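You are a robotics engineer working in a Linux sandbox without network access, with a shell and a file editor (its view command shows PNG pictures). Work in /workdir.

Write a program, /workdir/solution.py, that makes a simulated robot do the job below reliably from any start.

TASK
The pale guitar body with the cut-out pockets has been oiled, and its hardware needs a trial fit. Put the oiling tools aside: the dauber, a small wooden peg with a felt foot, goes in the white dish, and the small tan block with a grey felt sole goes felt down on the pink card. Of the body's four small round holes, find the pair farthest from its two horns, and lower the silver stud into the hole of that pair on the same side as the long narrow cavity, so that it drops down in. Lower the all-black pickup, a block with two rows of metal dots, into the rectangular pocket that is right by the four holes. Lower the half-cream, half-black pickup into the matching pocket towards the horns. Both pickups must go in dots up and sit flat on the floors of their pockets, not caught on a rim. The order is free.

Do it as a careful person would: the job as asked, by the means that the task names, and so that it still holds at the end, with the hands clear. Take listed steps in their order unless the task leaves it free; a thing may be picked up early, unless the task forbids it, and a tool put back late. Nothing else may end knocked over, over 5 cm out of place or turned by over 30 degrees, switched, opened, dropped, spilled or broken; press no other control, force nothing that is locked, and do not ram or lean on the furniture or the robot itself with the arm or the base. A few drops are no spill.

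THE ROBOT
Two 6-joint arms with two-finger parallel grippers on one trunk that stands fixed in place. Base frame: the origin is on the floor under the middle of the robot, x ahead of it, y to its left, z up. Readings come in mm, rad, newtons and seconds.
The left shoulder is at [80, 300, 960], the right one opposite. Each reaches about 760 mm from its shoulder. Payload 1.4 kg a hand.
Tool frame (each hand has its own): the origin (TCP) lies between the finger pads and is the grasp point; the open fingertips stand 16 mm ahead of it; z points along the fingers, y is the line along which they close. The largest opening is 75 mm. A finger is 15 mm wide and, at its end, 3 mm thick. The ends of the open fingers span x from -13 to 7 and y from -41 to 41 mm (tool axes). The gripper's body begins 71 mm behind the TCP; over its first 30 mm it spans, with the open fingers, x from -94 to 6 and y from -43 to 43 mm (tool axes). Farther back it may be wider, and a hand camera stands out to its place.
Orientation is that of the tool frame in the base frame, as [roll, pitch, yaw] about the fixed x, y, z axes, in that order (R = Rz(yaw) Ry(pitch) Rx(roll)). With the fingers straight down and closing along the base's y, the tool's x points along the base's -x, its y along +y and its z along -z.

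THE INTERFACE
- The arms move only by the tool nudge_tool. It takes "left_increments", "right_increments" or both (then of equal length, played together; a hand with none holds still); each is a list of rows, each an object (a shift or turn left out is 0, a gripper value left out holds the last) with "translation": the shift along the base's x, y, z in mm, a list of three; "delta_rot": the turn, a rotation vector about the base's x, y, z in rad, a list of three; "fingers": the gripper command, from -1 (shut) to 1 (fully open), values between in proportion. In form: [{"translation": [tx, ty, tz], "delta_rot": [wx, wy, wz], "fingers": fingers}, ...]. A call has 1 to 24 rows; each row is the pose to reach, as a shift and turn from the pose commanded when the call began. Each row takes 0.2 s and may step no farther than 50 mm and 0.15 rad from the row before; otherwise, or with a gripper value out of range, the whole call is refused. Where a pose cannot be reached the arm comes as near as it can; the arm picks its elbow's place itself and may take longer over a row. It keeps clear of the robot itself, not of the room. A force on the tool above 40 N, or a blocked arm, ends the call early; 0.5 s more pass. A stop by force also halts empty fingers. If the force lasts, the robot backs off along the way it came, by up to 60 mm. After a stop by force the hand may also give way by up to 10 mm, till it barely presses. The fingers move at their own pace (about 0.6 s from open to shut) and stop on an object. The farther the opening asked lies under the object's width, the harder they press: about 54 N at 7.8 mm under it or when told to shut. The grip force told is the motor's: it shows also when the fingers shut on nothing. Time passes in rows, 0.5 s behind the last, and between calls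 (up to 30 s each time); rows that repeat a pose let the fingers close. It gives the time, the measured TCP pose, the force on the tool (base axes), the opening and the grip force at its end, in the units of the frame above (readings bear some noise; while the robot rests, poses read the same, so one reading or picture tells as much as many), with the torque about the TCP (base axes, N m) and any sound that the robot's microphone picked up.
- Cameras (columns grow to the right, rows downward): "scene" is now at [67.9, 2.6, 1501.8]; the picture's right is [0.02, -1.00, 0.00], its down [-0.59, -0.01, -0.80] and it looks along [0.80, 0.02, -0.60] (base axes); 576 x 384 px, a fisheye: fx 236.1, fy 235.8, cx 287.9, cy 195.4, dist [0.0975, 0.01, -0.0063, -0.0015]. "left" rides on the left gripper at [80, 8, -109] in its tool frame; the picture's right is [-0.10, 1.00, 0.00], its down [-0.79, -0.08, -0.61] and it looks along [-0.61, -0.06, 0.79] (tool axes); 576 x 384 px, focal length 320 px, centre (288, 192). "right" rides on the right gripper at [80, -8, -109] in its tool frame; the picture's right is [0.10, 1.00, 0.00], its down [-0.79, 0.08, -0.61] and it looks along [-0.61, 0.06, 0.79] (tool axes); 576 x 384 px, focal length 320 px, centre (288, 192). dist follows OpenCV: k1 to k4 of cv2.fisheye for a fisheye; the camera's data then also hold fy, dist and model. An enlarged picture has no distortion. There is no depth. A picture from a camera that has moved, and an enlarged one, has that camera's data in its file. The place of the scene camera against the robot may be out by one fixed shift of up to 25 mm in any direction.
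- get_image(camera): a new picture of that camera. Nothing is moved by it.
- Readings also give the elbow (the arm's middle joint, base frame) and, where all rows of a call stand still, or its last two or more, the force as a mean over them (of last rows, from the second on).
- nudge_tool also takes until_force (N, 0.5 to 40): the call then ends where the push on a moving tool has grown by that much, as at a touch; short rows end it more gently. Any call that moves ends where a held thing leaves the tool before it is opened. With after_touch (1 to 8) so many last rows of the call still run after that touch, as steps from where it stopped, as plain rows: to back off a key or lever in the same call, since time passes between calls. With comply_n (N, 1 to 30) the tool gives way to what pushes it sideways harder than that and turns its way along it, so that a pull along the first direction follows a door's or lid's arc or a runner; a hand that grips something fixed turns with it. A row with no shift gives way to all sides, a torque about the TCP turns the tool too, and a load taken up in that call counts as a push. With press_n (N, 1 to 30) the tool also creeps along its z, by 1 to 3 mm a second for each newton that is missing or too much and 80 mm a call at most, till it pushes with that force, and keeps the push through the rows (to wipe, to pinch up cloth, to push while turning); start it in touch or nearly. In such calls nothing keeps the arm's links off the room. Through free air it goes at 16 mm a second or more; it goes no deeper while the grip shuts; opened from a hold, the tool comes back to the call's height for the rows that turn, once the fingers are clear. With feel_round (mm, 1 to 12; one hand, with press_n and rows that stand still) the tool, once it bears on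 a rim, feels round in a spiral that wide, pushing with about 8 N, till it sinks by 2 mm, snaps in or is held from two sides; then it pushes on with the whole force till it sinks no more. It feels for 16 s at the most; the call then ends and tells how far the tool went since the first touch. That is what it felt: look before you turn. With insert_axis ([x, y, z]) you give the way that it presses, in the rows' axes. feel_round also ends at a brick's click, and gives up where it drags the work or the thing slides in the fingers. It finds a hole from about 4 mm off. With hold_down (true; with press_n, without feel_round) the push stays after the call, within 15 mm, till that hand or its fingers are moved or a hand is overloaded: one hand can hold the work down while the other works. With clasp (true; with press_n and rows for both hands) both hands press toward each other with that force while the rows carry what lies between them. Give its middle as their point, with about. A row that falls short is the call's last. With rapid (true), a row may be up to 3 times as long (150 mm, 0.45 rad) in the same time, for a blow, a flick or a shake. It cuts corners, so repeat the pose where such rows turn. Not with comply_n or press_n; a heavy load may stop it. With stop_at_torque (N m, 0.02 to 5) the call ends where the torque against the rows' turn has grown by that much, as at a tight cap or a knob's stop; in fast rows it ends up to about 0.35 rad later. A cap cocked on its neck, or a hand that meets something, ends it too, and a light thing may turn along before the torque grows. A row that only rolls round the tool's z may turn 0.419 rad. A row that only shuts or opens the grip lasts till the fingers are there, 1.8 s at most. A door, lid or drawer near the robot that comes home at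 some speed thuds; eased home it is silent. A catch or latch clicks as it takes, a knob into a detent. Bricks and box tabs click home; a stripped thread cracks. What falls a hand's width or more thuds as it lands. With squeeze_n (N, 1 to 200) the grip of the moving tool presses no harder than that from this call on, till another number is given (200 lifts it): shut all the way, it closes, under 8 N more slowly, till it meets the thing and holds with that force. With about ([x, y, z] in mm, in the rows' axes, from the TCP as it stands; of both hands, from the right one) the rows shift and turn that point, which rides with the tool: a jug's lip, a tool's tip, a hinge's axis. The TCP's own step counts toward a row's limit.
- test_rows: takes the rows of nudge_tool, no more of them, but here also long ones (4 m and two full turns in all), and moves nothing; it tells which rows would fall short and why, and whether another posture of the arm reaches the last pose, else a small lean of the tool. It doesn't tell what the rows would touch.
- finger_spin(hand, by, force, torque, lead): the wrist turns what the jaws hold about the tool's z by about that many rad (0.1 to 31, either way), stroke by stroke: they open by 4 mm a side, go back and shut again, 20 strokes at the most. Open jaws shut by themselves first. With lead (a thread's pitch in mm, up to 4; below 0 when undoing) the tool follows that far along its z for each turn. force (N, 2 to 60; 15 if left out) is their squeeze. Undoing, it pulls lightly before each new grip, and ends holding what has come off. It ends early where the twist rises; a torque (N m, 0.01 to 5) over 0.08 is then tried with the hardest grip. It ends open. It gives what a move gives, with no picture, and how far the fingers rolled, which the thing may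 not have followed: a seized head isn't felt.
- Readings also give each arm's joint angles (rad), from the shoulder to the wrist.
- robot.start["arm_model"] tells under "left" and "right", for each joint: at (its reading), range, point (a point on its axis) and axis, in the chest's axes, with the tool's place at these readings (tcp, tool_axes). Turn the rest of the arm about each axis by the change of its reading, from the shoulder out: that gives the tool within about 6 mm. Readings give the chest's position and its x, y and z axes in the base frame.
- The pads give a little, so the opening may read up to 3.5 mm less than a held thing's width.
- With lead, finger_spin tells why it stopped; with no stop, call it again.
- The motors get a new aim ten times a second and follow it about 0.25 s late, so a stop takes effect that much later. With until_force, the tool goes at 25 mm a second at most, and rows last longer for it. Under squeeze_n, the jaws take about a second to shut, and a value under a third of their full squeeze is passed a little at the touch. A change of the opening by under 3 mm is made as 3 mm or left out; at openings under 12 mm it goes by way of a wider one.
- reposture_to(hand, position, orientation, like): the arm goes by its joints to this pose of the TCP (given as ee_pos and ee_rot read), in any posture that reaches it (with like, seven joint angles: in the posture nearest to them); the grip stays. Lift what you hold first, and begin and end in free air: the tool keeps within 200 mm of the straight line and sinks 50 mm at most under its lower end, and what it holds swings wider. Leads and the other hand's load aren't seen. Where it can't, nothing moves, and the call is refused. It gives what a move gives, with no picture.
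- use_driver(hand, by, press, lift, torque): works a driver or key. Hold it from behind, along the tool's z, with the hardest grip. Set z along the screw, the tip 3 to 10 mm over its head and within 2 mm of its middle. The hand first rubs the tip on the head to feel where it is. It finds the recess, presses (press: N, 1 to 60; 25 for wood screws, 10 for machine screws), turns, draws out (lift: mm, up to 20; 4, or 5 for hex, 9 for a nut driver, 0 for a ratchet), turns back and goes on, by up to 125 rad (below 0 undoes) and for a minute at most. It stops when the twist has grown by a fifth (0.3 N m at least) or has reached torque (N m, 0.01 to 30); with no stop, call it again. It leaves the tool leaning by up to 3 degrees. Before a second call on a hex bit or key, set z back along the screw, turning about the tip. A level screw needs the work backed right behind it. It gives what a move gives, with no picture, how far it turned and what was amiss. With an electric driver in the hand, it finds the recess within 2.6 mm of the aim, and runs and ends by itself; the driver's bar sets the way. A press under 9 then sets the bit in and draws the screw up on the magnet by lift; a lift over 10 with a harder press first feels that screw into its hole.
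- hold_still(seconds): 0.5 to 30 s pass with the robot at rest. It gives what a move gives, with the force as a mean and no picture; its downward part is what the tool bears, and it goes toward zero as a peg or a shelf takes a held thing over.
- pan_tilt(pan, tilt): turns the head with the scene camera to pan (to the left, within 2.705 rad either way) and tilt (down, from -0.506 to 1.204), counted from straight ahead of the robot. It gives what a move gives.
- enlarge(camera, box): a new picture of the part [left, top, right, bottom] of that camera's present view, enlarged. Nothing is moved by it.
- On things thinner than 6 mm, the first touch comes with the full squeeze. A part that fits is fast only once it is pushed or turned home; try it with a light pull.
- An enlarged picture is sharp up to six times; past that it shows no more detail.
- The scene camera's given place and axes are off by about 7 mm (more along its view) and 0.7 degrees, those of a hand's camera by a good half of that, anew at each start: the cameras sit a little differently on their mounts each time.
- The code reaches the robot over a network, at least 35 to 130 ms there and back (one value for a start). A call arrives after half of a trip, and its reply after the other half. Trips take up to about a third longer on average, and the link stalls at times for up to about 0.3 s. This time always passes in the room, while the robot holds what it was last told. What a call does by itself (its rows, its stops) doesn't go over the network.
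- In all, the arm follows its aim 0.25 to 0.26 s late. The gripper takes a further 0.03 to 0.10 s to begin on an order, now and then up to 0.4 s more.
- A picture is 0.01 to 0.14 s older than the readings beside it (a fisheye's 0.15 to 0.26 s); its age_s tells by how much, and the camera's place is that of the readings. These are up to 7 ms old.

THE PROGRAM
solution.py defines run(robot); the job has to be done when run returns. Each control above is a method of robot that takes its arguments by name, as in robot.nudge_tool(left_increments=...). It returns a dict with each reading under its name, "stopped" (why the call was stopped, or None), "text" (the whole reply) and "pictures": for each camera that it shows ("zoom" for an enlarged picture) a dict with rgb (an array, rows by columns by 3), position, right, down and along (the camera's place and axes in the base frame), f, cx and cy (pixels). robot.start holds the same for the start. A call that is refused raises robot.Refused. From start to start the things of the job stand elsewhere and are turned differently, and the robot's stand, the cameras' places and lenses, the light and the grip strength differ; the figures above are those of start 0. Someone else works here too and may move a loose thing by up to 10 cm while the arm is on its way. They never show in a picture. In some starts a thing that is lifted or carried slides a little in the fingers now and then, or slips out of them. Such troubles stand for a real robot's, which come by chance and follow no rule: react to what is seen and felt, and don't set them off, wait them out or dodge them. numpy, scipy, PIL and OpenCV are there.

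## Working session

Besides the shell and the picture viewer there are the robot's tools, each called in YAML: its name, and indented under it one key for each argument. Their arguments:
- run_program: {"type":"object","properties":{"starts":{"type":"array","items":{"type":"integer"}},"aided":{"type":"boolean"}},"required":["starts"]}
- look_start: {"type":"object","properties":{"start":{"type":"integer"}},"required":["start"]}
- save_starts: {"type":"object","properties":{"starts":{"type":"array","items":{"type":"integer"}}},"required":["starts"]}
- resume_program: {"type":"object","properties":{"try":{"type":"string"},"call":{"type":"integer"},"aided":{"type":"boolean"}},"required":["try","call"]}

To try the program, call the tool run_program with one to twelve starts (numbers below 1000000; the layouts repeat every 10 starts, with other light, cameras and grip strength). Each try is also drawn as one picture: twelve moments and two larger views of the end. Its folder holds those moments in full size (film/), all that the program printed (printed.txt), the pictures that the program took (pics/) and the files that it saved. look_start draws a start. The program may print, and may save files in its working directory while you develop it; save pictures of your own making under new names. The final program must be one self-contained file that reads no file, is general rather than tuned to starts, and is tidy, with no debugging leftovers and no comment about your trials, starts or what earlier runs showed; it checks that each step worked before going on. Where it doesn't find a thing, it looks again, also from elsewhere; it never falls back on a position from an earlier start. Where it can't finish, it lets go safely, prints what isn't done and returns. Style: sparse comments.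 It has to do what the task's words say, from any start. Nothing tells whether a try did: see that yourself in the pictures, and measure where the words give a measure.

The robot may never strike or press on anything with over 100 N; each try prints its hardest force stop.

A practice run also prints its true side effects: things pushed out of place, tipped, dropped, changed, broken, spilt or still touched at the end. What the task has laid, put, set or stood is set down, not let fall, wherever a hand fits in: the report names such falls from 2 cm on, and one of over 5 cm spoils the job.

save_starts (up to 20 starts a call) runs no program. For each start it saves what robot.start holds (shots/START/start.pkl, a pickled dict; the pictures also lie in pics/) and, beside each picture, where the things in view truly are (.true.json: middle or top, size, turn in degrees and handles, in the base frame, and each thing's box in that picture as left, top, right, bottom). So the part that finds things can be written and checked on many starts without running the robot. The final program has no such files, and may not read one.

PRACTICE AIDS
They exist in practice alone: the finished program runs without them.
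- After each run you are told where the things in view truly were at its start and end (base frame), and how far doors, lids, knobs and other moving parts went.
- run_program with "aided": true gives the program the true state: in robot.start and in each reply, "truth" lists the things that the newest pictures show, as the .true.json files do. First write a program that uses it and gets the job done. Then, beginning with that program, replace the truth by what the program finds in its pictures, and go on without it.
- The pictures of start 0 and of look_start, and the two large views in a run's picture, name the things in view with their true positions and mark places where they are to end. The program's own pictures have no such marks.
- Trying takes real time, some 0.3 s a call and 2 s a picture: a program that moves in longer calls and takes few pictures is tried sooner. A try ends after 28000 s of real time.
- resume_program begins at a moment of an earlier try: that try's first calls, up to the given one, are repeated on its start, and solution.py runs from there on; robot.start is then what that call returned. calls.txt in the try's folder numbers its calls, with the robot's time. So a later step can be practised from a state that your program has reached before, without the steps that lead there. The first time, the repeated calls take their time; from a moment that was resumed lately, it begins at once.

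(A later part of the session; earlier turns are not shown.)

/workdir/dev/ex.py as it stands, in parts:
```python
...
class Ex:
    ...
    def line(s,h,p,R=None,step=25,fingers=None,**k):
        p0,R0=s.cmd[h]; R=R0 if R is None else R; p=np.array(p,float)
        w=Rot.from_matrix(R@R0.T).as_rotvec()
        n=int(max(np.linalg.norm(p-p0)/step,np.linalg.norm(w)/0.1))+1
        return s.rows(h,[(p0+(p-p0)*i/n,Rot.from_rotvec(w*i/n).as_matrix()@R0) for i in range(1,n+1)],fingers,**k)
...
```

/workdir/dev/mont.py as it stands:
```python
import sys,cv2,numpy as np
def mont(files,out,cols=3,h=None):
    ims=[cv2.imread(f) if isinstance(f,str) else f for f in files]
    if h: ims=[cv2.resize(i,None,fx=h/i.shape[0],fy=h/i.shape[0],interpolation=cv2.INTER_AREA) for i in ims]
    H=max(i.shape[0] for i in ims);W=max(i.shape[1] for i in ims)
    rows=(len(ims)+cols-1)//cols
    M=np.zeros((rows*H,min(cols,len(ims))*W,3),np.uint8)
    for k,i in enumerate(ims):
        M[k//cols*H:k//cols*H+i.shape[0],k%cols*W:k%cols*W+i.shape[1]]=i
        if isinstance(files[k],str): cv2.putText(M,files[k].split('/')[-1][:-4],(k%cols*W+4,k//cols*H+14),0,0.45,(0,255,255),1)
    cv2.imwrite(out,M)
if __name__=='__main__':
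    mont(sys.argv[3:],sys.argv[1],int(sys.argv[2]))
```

View /workdir/m.png

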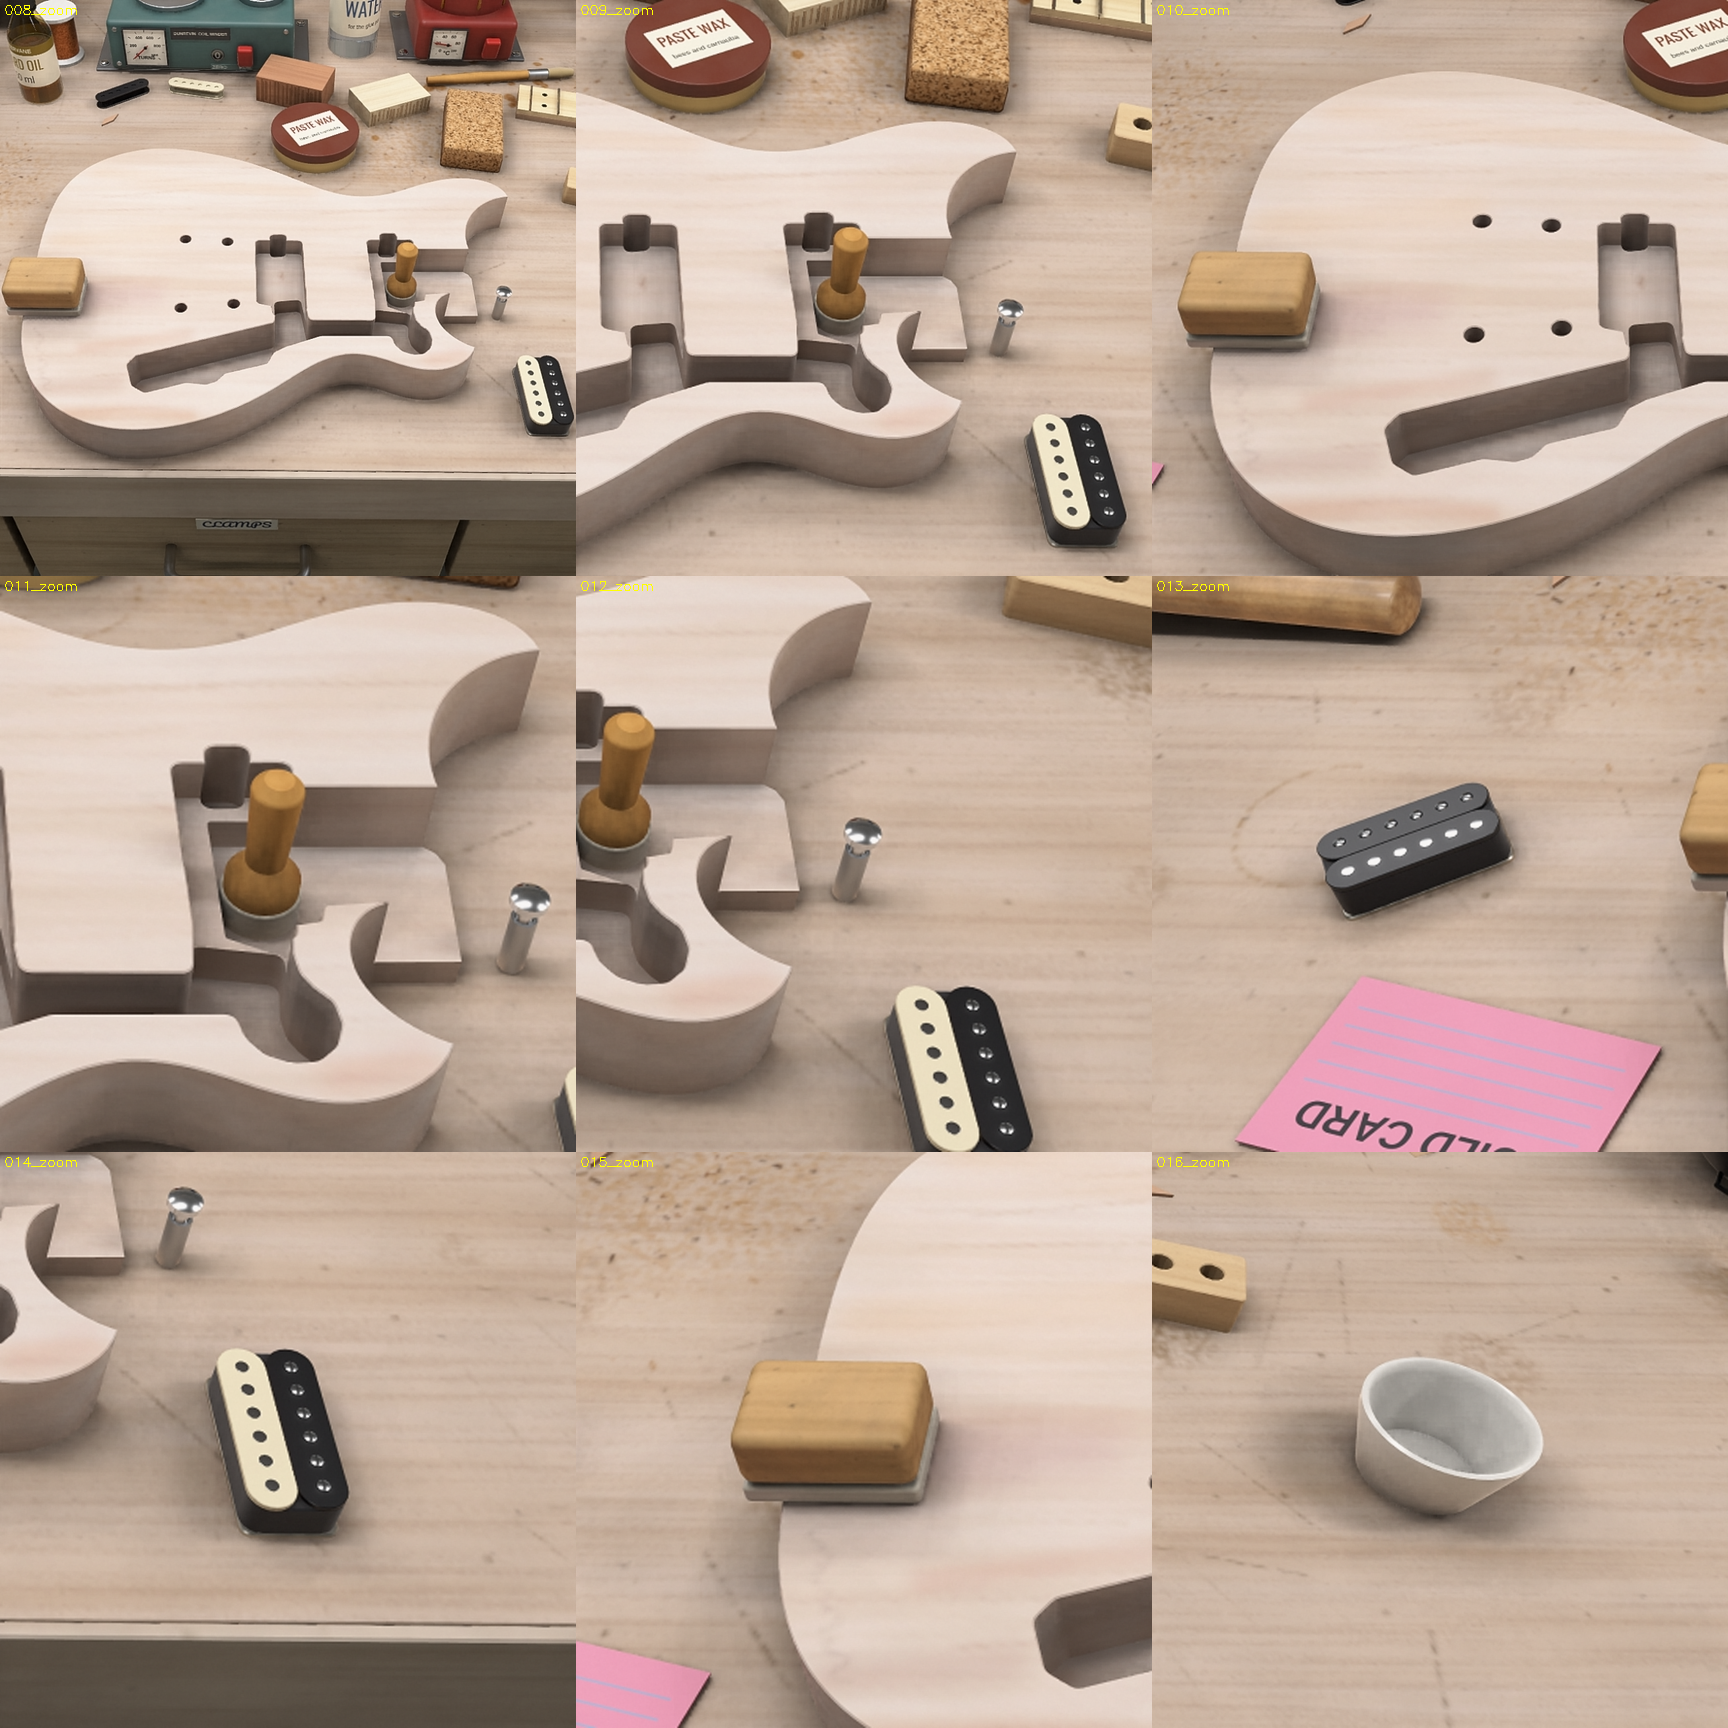

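```bash
cd /workdir; python3 dev/mont.py m.png 3 runs/005_start2/pics/0{20,23,26}_right.png runs/005_start2/pics/0{21,24,27}_zoom.png runs/005_start2/pics/0{31,35}_left.png runs/005_start2/pics/036_zoom.png; cat runs/005_start2/pics/024_zoom.json; python3 -c "
import cv2
for n in ('021','024'): print(cv2.imread('runs/005_start2/pics/%s_zoom.png'%n).shape)"
```

```text
{"position": [326.8, -193.9, 1133.0], "right": [-0.415, 0.9089, -0.0411], "down": [0.3683, 0.2091, 0.9059], "along": [0.832, 0.3608, -0.4215], "f": 615.4, "cx": 288.0, "cy": 368.6, "age_s": 0.027}(384, 576, 3)
(384, 576, 3)[ WARN:0@0.012] global loadsave.cpp:275 findDecoder imread_('runs/005_start2/pics/020_right.png'): can't open/read file: check file path/integrity
Traceback (most recent call last):
  File "/workdir/dev/mont.py", line 13, in <module>
    mont(sys.argv[3:],sys.argv[1],int(sys.argv[2]))
    ~~~~^^^^^^^^^^^^^^^^^^^^^^^^^^^^^^^^^^^^^^^^^^^
  File "/workdir/dev/mont.py", line 5, in mont
    H=max(i.shape[0] for i in ims);W=max(i.shape[1] for i in ims)
  File "/workdir/dev/mont.py", line 5, in <genexpr>
    H=max(i.shape[0] for i in ims);W=max(i.shape[1] for i in ims)
          ^^^^^^^
AttributeError: 'NoneType' object has no attribute 'shape'
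```

View /workdir/m.png

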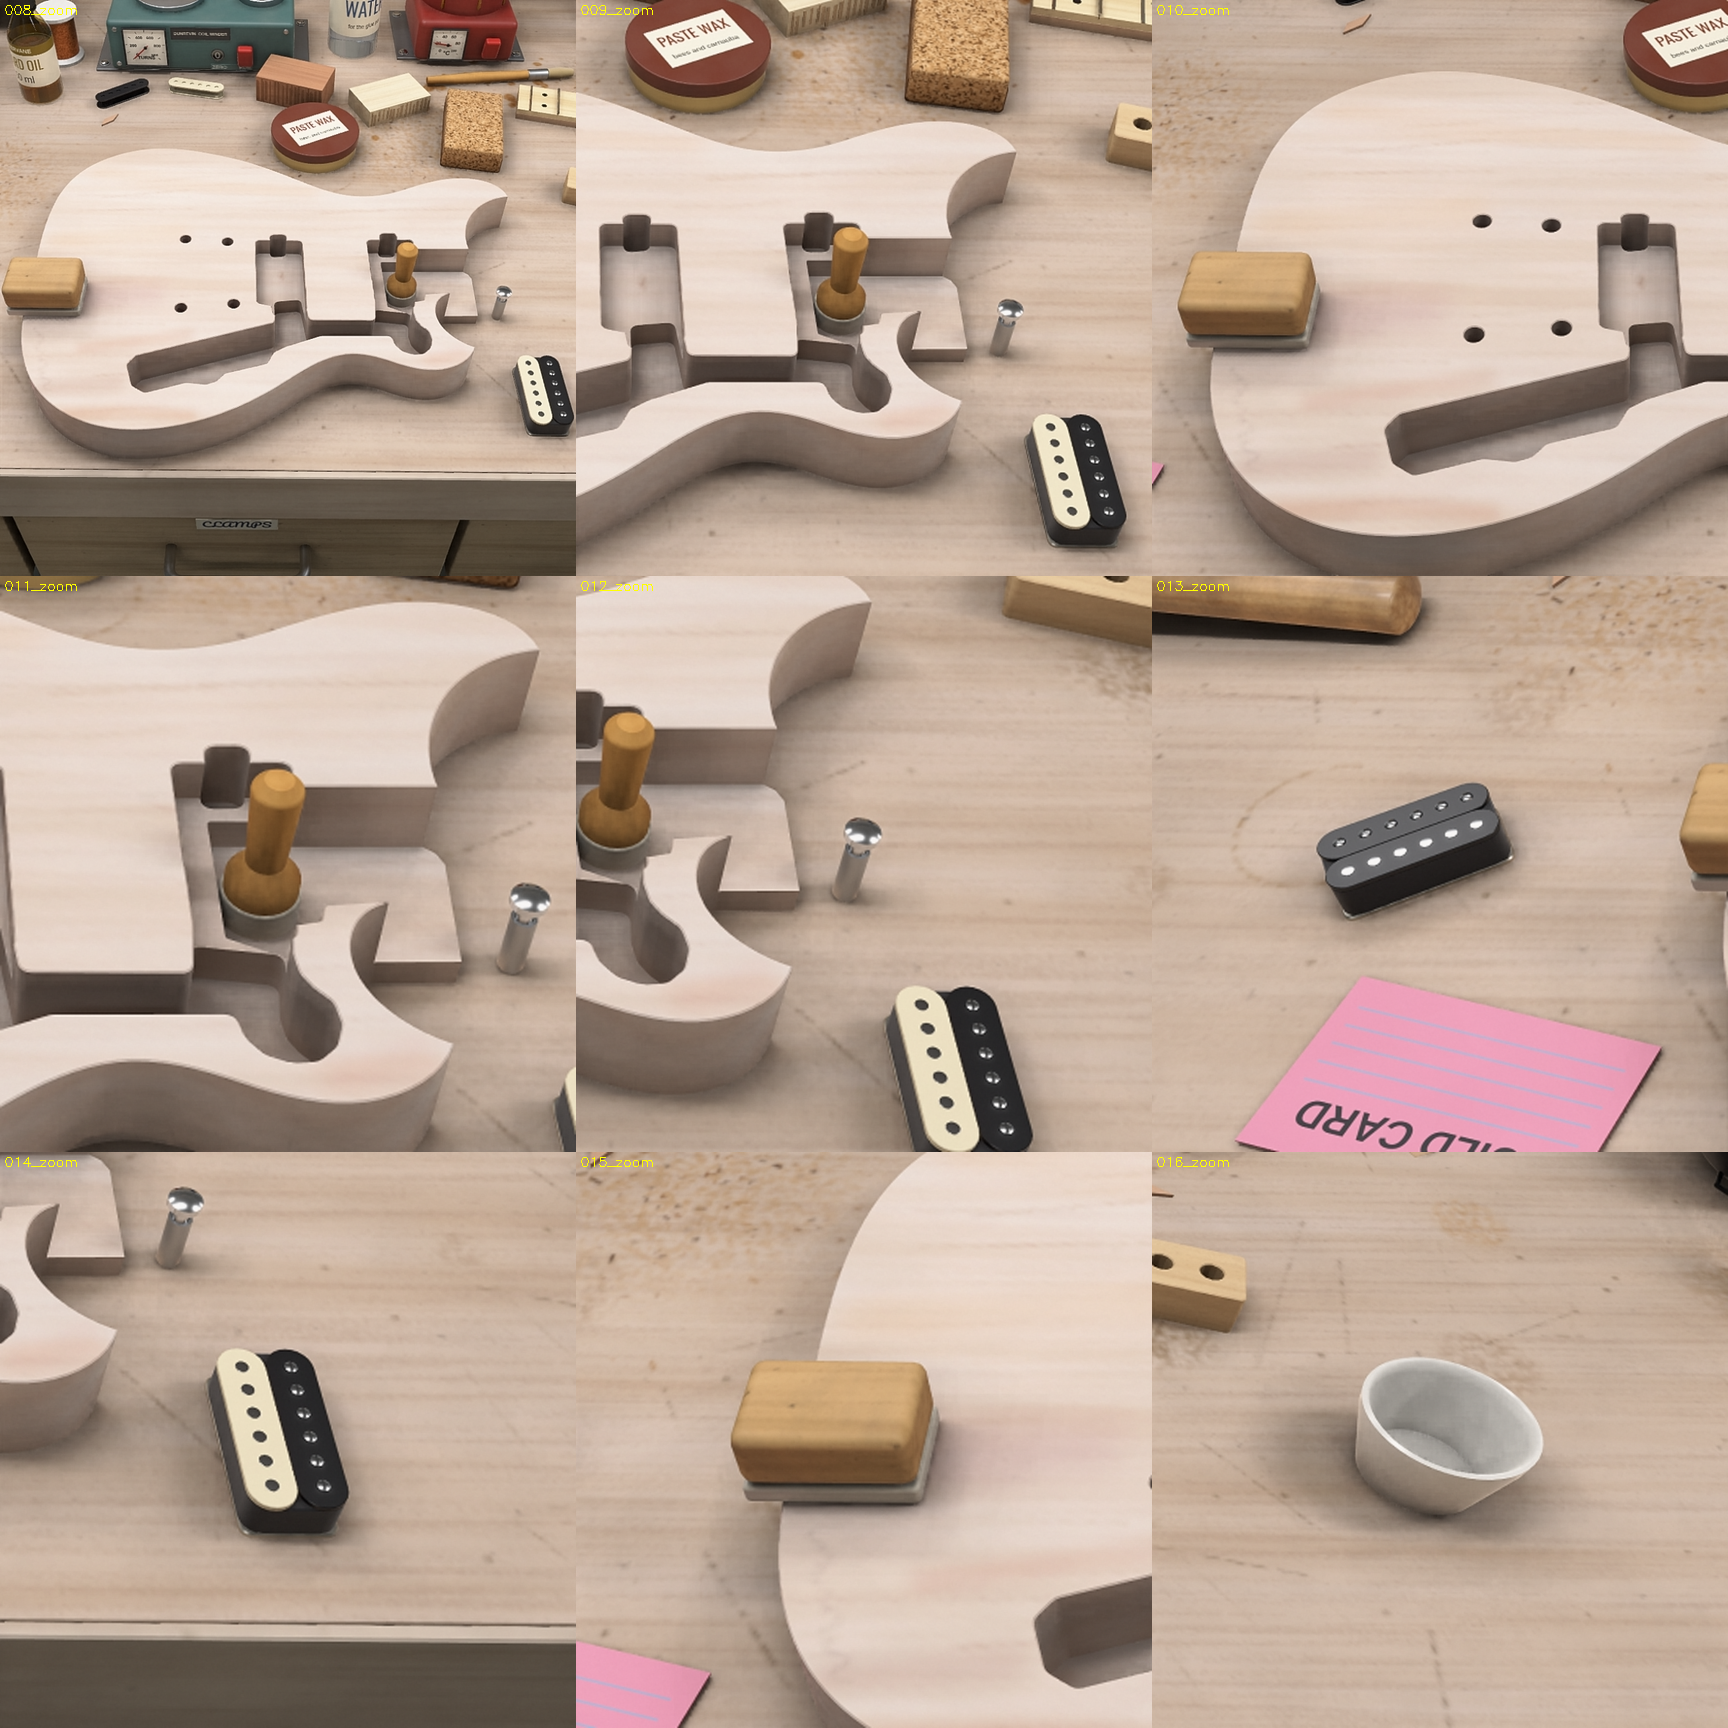

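```bash
cd /workdir; rm m.png; python3 dev/mont.py m.png 3 runs/005_start8/pics/0{20,23,26}_right.png runs/005_start8/pics/0{21,24,27}_zoom.png runs/005_start8/pics/0{31,35}_left.png runs/005_start8/pics/036_zoom.png; python3 -c "
import cv2
print(cv2.imread('m.png').shape)"
```

```text
(1152, 1728, 3)
```

View /workdir/m.png

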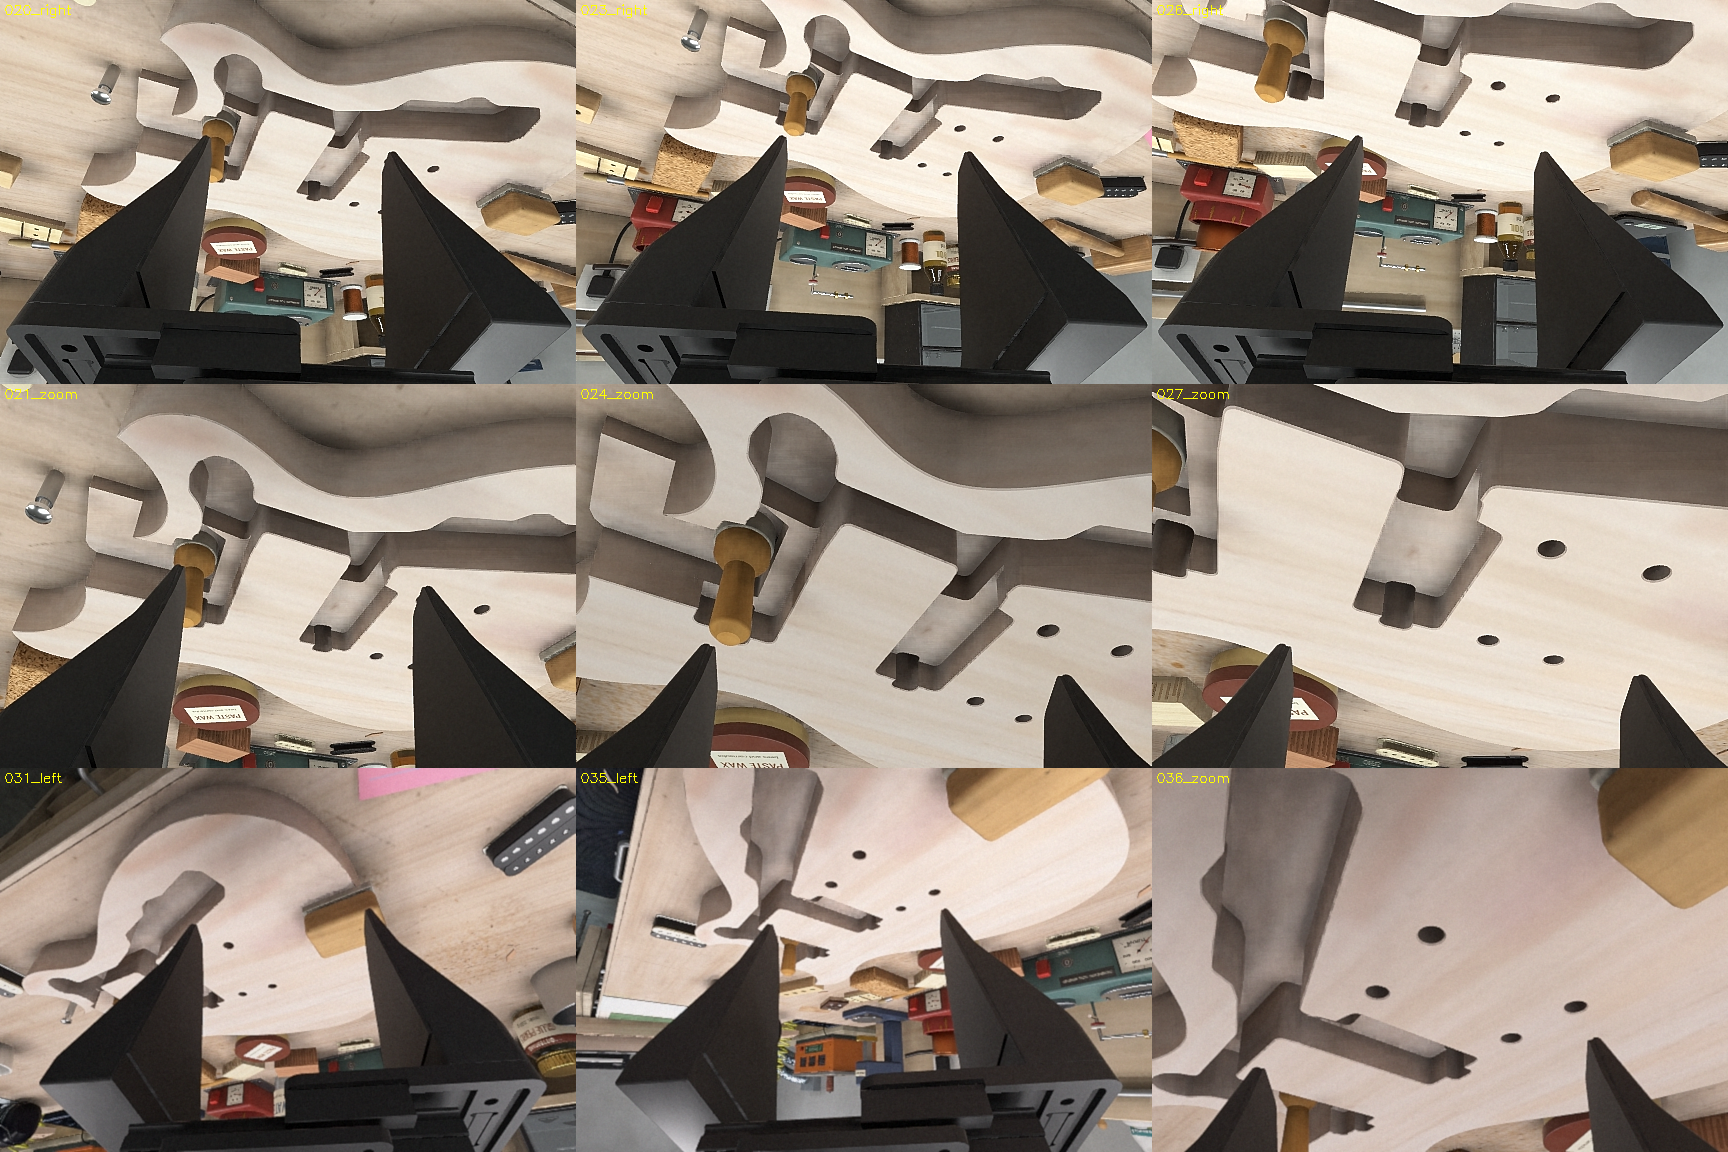

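```bash
cd /workdir/dev; cat > vis0.py <<'EOF'
import numpy as np, cv2, pickle
from scipy.spatial.transform import Rotation as Rot
def camR(pic):
    R=np.array([pic['right'],pic['down'],pic['along']]).T
    U,_,V=np.linalg.svd(R); return U@V
def proj(pic,P,R=None,t=None):
    R=camR(pic) if R is None else R; t=pic['position'] if t is None else t
    c=(np.atleast_2d(P)-t)@R
    if 'dist' in pic:
        r=np.hypot(c[:,0],c[:,1])+1e-9; a=np.arctan2(r,c[:,2]); k=pic['dist']
        td=a*(1+k[0]*a**2+k[1]*a**4+k[2]*a**6+k[3]*a**8)
        return np.c_[pic['cx']+pic['f']*td*c[:,0]/r,pic['cy']+pic['fy']*td*c[:,1]/r]-0.5
    return np.c_[pic['cx']+pic['f']*c[:,0]/c[:,2],pic['cy']+pic['f']*c[:,1]/c[:,2]]-0.5
def unproj(pic,uv,z,R=None,t=None):
    R=camR(pic) if R is None else R; t=pic['position'] if t is None else t
    uv=np.atleast_2d(uv)+0.5
    d=np.c_[(uv[:,0]-pic['cx'])/pic['f'],(uv[:,1]-pic['cy'])/pic['f'],np.ones(len(uv))]@R.T
    return t+d*((z-t[2])/d[:,2])[:,None]
def rect(pic,x0,x1,y0,y1,z,s,R=None,t=None):
    xs=np.arange(x1,x0,-s);ys=np.arange(y1,y0,-s)
    X,Y=np.meshgrid(xs,ys,indexing='ij')
    uv=proj(pic,np.c_[X.ravel(),Y.ravel(),np.full(X.size,z)],R,t).reshape(*X.shape,2).astype(np.float32)
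    return cv2.remap(pic['rgb'],uv[...,0],uv[...,1],cv2.INTER_CUBIC)
def pics(run):
    L=pickle.load(open('/workdir/runs/%s/log.pkl'%run,'rb'));out=[]
    for l in L:
        for n,p in l['r'].get('pictures',{}).items():
            p=dict(p);p['cam']=l['k']['camera'];p['state']=l['state'];p['tag']=l['tag'];out.append(p)
    return out
EOF
python3 -c "
from vis0 import *
for run,g,k in (('005_start8',(569,-6),0),('005_start2',(569,-56),1),('005_start6',(619,-106),2)):
    P=pics(run)
    p=P[3]
    g0=cv2.cvtColor(p['rgb'],cv2.COLOR_RGB2GRAY)
    n,lab,st,cen=cv2.connectedComponentsWithStats((g0<0.55*np.median(g0)).astype(np.uint8))
    for i in range(1,n):
        if 80<st[i,4]<400 and 0.6<st[i,4]/(st[i,2]*st[i,3]): print(run,cen[i].round(1),st[i,2:],(unproj(p,cen[i],942)[0,:2]-g).round(1))
    print([round(q['f']) for q in P])
"

```

```text
005_start8 [195.7   1.9] [ 30   6 122] [251.8 205.4]
005_start8 [329.7 220.9] [ 18  13 182] [40.3 97.4]
005_start8 [398.9 225.3] [ 19  13 181] [36.7 57.9]
005_start8 [409.1 327.9] [ 20  15 234] [-40.2  48.9]
005_start8 [321.7 334.5] [ 20  16 235] [-44.7  94.6]
[236, 822, 1359, 1360, 2149, 1992, 1804, 1914, 1988, 1690, 1777, 320, 427, 320, 615, 320, 615, 320, 427, 320, 615]
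005_start2 [367.8 226. ] [ 18  13 172] [36.5 70.8]
005_start2 [436.4 228.6] [ 18  12 175] [34.4 32.4]
005_start2 [457.  328.6] [ 19  14 218] [-39.7  23.3]
005_start2 [371.8 336.8] [ 20  15 226] [-45.3  67.7]
[236, 815, 1338, 1374, 2149, 1936, 1785, 1844, 2037, 1692, 1668, 320, 427, 320, 615, 320, 615, 320, 427, 320, 615]
005_start6 [310.4   1.6] [ 56   6 203] [280.8  98. ]
005_start6 [314.  216.3] [ 17  11 151] [52.9 97.2]
005_start6 [379.8 219.7] [ 17  12 158] [49.8 58.5]
005_start6 [402.  311.6] [ 19  14 197] [-26.1  49.4]
005_start6 [320.9 318.1] [ 19  13 199] [-31.1  94.1]
[236, 804, 1310, 1384, 2149, 1901, 1982, 1813, 2080, 1804, 1856, 320, 427, 320, 615, 320, 615, 320, 427, 320, 615]
```

```bash
cd /workdir/dev; python3 -c "
from vis0 import *
for s in range(0,20,3):
    d=pickle.load(open(f'../shots/{s}/start.pkl','rb'))['pictures']
    print(s,[(d[c]['f'],d[c]['cx'],d[c]['cy']) for c in d], d['scene']['dist'])
P=pics('005_start8')
# shift so that the target hole lies where the truth has it
sh=np.array([569-44.7-522,-6+94.6-78,0])
s=0.25
ims=[rect(p,569-175+sh[0],569+175+sh[0],-6-230+sh[1],-6+230+sh[1],942,s) for p in P[1:4]]
im=ims[0].copy()
for k in (1,2):
    m=cv2.erode((ims[k].max(2)>0).astype(np.uint8),np.ones((9,9)))>0; im[m]=ims[k][m]
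im=np.ascontiguousarray(im[...,::-1])
for x in range(-160,170,20):
    v=int((175-x)/s); cv2.line(im,(0,v),(12,v),(255,0,0),1); cv2.putText(im,str(x),(14,v+4),0,0.45,(255,0,0),1)
    for y in range(-220,230,20):
        u=int((230-y)/s); cv2.circle(im,(u,v),1,(255,0,0),-1)
for y in range(-220,230,20):
    u=int((230-y)/s); cv2.putText(im,str(y),(u-14,14),0,0.45,(255,0,0),1)
cv2.imwrite('../m.png',im)
"

```

```text
0 [(236.1, 287.9, 195.4), (320.5, 288.0, 192.0), (320.5, 288.0, 192.0)] [ 0.0975  0.01   -0.0063 -0.0015]
3 [(236.1, 287.9, 195.4), (320.5, 288.0, 192.0), (320.5, 288.0, 192.0)] [ 0.0975  0.01   -0.0063 -0.0015]
6 [(236.1, 287.9, 195.4), (320.5, 288.0, 192.0), (320.5, 288.0, 192.0)] [ 0.0975  0.01   -0.0063 -0.0015]
9 [(236.1, 287.9, 195.4), (320.5, 288.0, 192.0), (320.5, 288.0, 192.0)] [ 0.0975  0.01   -0.0063 -0.0015]
12 [(236.1, 287.9, 195.4), (320.5, 288.0, 192.0), (320.5, 288.0, 192.0)] [ 0.0975  0.01   -0.0063 -0.0015]
15 [(236.1, 287.9, 195.4), (320.5, 288.0, 192.0), (320.5, 288.0, 192.0)] [ 0.0975  0.01   -0.0063 -0.0015]
18 [(236.1, 287.9, 195.4), (320.5, 288.0, 192.0), (320.5, 288.0, 192.0)] [ 0.0975  0.01   -0.0063 -0.0015]
```

View /workdir/m.png

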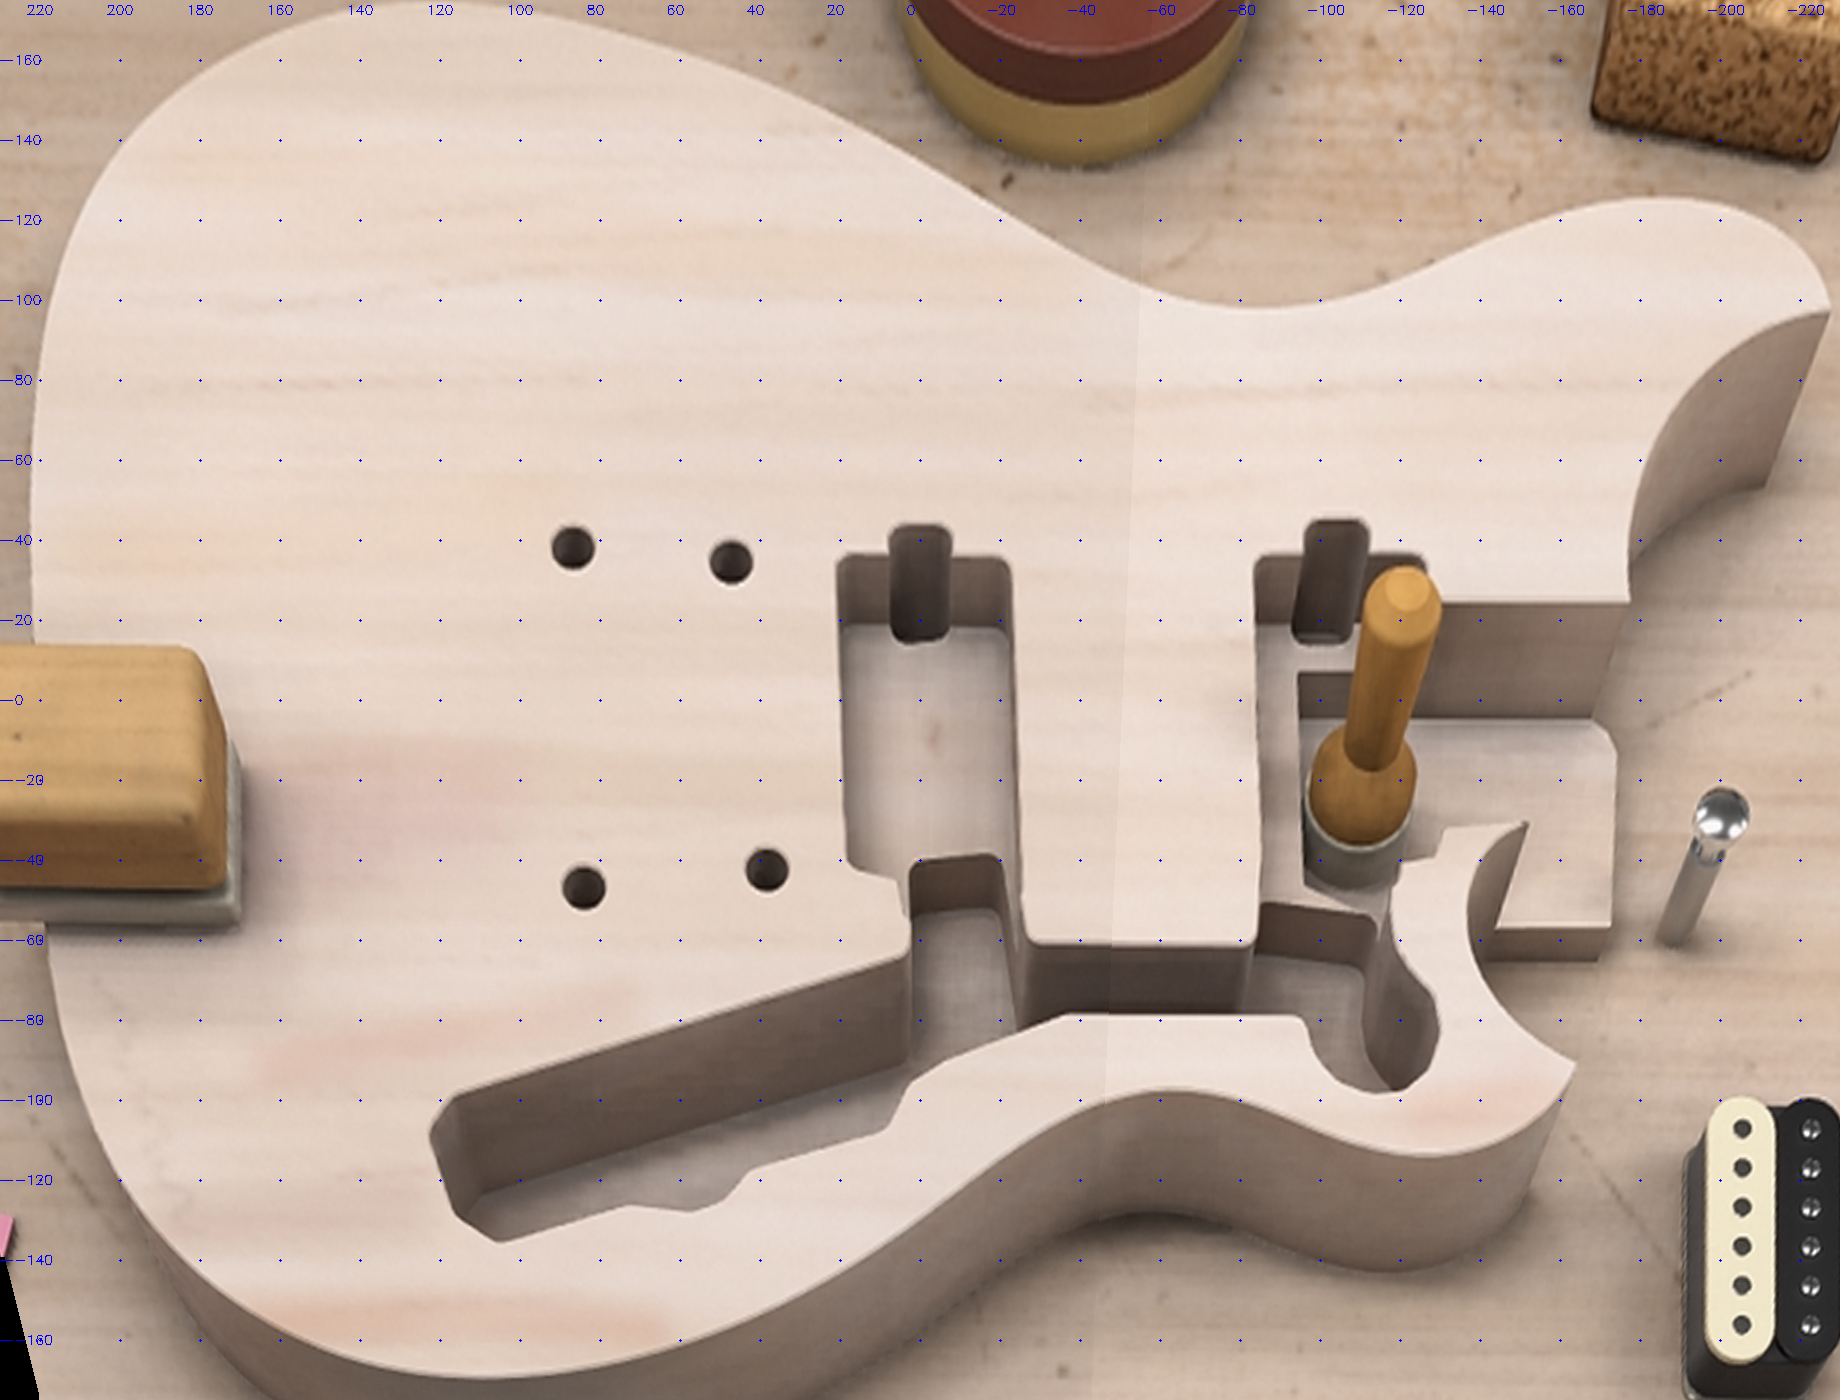

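```bash
cd /workdir/dev; cat > ba_guitar.py <<'EOF'
from vis0 import *
import sys
from scipy.interpolate import CubicSpline
def px(l): 
    a=np.array(l,float); return np.c_[175-a[:,1]*.25,230-a[:,0]*.25]
def spl(l):
    a=px(l); s=np.r_[0,np.cumsum(np.linalg.norm(np.diff(a,axis=0),axis=1))]
    return CubicSpline(s,a)(np.linspace(0,s[-1],int(s[-1]/2)))
parts=[spl([(1630,555),(1636,500),(1652,440),(1690,385),(1745,340),(1800,316),(1830,310)]),
spl([(1830,310),(1818,268),(1785,232),(1730,206),(1670,197),(1600,205),(1520,232),(1440,267),(1360,295),(1290,308),(1230,307),(1160,292),(1080,255),(1000,208),(920,160),(820,108),(720,63),(620,28),(530,5),(440,-5),(350,3),(280,27),(200,72),(130,130),(85,200),(55,290),(38,390),(31,490),(34,630),(40,780),(46,925),(60,1020),(85,1110),(125,1190),(190,1270),(270,1330),(370,1367),(480,1379),(600,1366),(720,1325),(830,1265),(930,1200),(1010,1142),(1080,1105),(1150,1089),(1220,1095),(1290,1120),(1360,1146),(1425,1156),(1490,1147),(1545,1112),(1576,1064)]),
spl([(1576,1064),(1530,1035),(1495,1000),(1472,955),(1467,905),(1482,860),(1510,830),(1528,822)]),
px([(1445,829),(1437,856),(1400,861),(1392,900),(1393,940),(1410,970),(1432,992),(1440,1030),(1430,1065),(1405,1088),(1375,1093),(1340,1082),(1315,1055),(1307,1025),(1296,1016),(1065,1014),(945,1060),(910,1083),(888,1128),(750,1170),(725,1200),(692,1212),(630,1205),(500,1242),(455,1212),(430,1135),(437,1117),(455,1097),(903,955),(908,930),(897,882),(860,872),(846,858),(836,568),(848,554),(888,554),(889,533),(900,524),(942,524),(951,533),(952,557),(1000,557),(1011,567),(1024,930),(1038,944),(1247,944),(1257,935),(1260,850),(1253,570),(1265,556),(1303,555),(1305,528),(1315,520),(1360,520),(1369,528),(1369,553),(1418,553),(1428,565),(1430,601),(1630,601)])]
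C=np.vstack(parts)
H=px([(584,888),(573,548),(767,869),(731,562)])
sc=435/450.; off=np.array([-47,84])-H[0]*sc
C=C*sc+off;H=H*sc+off
def resample(C,step):
    C=np.vstack([C,C[:1]]); s=np.r_[0,np.cumsum(np.linalg.norm(np.diff(C,axis=0),axis=1))]
    t=np.linspace(0,s[-1],int(s[-1]/step),endpoint=False)
    return np.c_[np.interp(t,s,C[:,0]),np.interp(t,s,C[:,1])]
def normals(C):
    T=np.roll(C,-1,0)-np.roll(C,1,0);T/=np.linalg.norm(T,axis=1)[:,None]
    return np.c_[-T[:,1],T[:,0]]
def build(C,H,r):
    a=np.linspace(0,2*np.pi,16,endpoint=False);c=np.c_[np.cos(a),np.sin(a)]
    P=np.vstack([C]+[h+rr*c for h,rr in zip(H,r)]);N=np.vstack([normals(C)]+[c]*4)
    return np.c_[P,np.zeros(len(P))],np.c_[N,np.zeros(len(N))]
def prep(p):
    g=cv2.cvtColor(p['rgb'],cv2.COLOR_RGB2GRAY).astype(np.float32)
    p['g']=cv2.GaussianBlur(g,(0,0),0.8)
    lab=p['rgb'].astype(np.float32)
    dark=(cv2.GaussianBlur(g,(0,0),1.5)<60).astype(np.uint8)
    dark=cv2.morphologyEx(dark,cv2.MORPH_OPEN,np.ones((15,15)))
    orange=((lab[...,0]-lab[...,2])/(lab[...,0]+20)>0.42).astype(np.uint8)
    p['bad']=cv2.dilate(dark|cv2.morphologyEx(orange,cv2.MORPH_OPEN,np.ones((5,5))),np.ones((11,11)))
def lines(p,P,N,R,t):
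    uv=proj(p,P,R,t);T=np.cross(N,[0,0,1.])
    d=proj(p,P+0.1*T,R,t)-uv;d/=np.linalg.norm(d,axis=1)[:,None]
    n=np.c_[-d[:,1],d[:,0]];k=((proj(p,P+0.1*N,R,t)-uv)*n).sum(1)*10
    n*=np.sign(k)[:,None]
    h,w=p['g'].shape
    ok=(uv[:,0]>4)&(uv[:,0]<w-5)&(uv[:,1]>4)&(uv[:,1]<h-5)&(((P-t)@R[:,2])>20)
    ok[ok]=p['bad'][uv[ok,1].astype(int),uv[ok,0].astype(int)]==0
    return uv,n,np.abs(k),ok
def search(p,uv,n,rng):
    s=np.arange(-rng-1,rng+1.01,0.5);d=np.c_[-n[:,1],n[:,0]]
    pr=0
    for a in (-1,0,1):
        X=(uv[:,None]+n[:,None]*s[None,:,None]+d[:,None]*a).astype(np.float32)
        pr=pr+cv2.remap(p['g'],X[...,0],X[...,1],cv2.INTER_CUBIC,borderMode=cv2.BORDER_REPLICATE)/3
    g=pr[:,2:]-pr[:,:-2];s=s[1:-1]
    pk=(g[:,1:-1]>=g[:,2:])&(g[:,1:-1]>g[:,:-2])
    i=np.argmax(np.where(pk,np.minimum(g[:,1:-1],25)*np.exp(-.5*(s[1:-1]/rng)**2),-1),1)+1;j=np.arange(len(i))
    a,b,c=g[j,i-1],g[j,i],g[j,i+1]
    return s[i]+0.25*(a-c)/np.minimum(a-2*b+c,-1e-6),np.where(pk[j,i-1],b,0)
def jac(p,P,n,R,t):
    J=[];uv=proj(p,P,R,t)
    for k in range(6):
        d=np.zeros(6);d[k]=1e-3
        J.append(((proj(p,P,Rot.from_rotvec(d[3:]/200).as_matrix()@R,t+d[:3])-uv)*n).sum(1)/1e-3)
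    return np.array(J).T
def fit(sh,P,N,rngs):
    for rng in rngs:
        A=np.eye(6)*1e-3;b=np.zeros(6)
        for p in sh['p']:
            uv,n,k,ok=lines(p,P,N,sh['R'],sh['t'])
            if ok.sum()<5: continue
            r,g=search(p,uv[ok],n[ok],rng);J=jac(p,P[ok],n[ok],sh['R'],sh['t'])
            w=(g>2.5)*np.minimum(g/10,1)/(1+(r/(rng/4))**2)
            A+=J.T@(J*w[:,None]);b+=J.T@(w*r)
        d=np.linalg.solve(A,b);sh['t']=sh['t']+d[:3];sh['R']=Rot.from_rotvec(d[3:]/200).as_matrix()@sh['R']
def coarse(sh,P,N):
    p=sh['p'][0];g=cv2.GaussianBlur(p['g'],(0,0),2);gx=cv2.Sobel(g,5,1,0)/8;gy=cv2.Sobel(g,5,0,1)/8
    m=np.hypot(gx,gy)+2;gx=gx/m*(p['bad']==0);gy=gy/m*(p['bad']==0);best=(-1,)
    pad=200;gx=np.pad(gx,pad);gy=np.pad(gy,pad)
    S=np.arange(-60,61,3);SX,SY=[a.ravel() for a in np.meshgrid(S,S)]
    for roll in np.radians(np.arange(-8,8.1,2)):
      for dz in (-12,0,12):
        R=sh['R']@Rot.from_rotvec([0,0,roll]).as_matrix();t=sh['t']+[0,0,dz]
        uv,n,k,ok=lines(p,P[::3],N[::3],R,t);ok=(np.abs(uv-[288,192])<[380,280]).all(1)
        u=uv[ok].round().astype(int)+pad;n=n[ok]
        s=(gx[u[:,1,None]+SY,u[:,0,None]+SX]*n[:,:1]+gy[u[:,1,None]+SY,u[:,0,None]+SX]*n[:,1:]).sum(0)
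        i=s.argmax()
        if s[i]>best[0]: best=(s[i],R,t,SX[i],SY[i],uv[ok],P[::3][ok])
    _,R,t,sx,sy,uv,PP=best
    K=np.array([[p['f'],0,p['cx']-.5],[0,p['f'],p['cy']-.5],[0,0,1]])
    _,rv,tv=cv2.solvePnP(PP,uv+[sx,sy],K,None,cv2.Rodrigues(R.T)[0],(-R.T@t).reshape(3,1),True)
    sh['R']=cv2.Rodrigues(rv)[0].T;sh['t']=-sh['R']@tv.ravel()
def shots(run,g):
    out=[]
    for p in pics(run):
        if 'dist' in p: continue
        prep(p)
        if out and out[-1]['cam']==p['cam'] and np.linalg.norm(out[-1]['p'][0]['position']-p['position'])<0.5: out[-1]['p'].append(p)
        else: out.append(dict(cam=p['cam'],p=[p],R=camR(p),t=p['position']-[g[0],g[1],942],g=np.array([g[0],g[1],942.]),run=run))
    return out
def draw(p,P,N,R,t):
    im=p['rgb'][...,::-1].copy();uv,n,k,ok=lines(p,P,N,R,t)
    for u in uv[ok]: cv2.circle(im,(int(u[0]*16),int(u[1]*16)),8,(0,0,255),-1,cv2.LINE_AA,4)
    return im
if __name__=='__main__':
    C=resample(C,1.5);r=np.full(4,5.2)
    S=shots('005_start8',(569,-6))+shots('005_start2',(569,-56))+shots('005_start6',(619,-106))+shots('003_start0',(619,-56))
    P,N=build(C,H,r)
    for sh in S: coarse(sh,P,N);fit(sh,P,N,[12,12,10,8,8,6,6,4,4,3])
    from mont import mont
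    mont([draw(sh['p'][0],P,N,sh['R'],sh['t']) for sh in S],'../m.png',5,h=240)
    pickle.dump((S,C,H,r),open('ba0.pkl','wb'))
EOF
time python3 ba_guitar.py
```

```text
real	0m28.902s
user	0m24.354s
sys	0m4.519s
```

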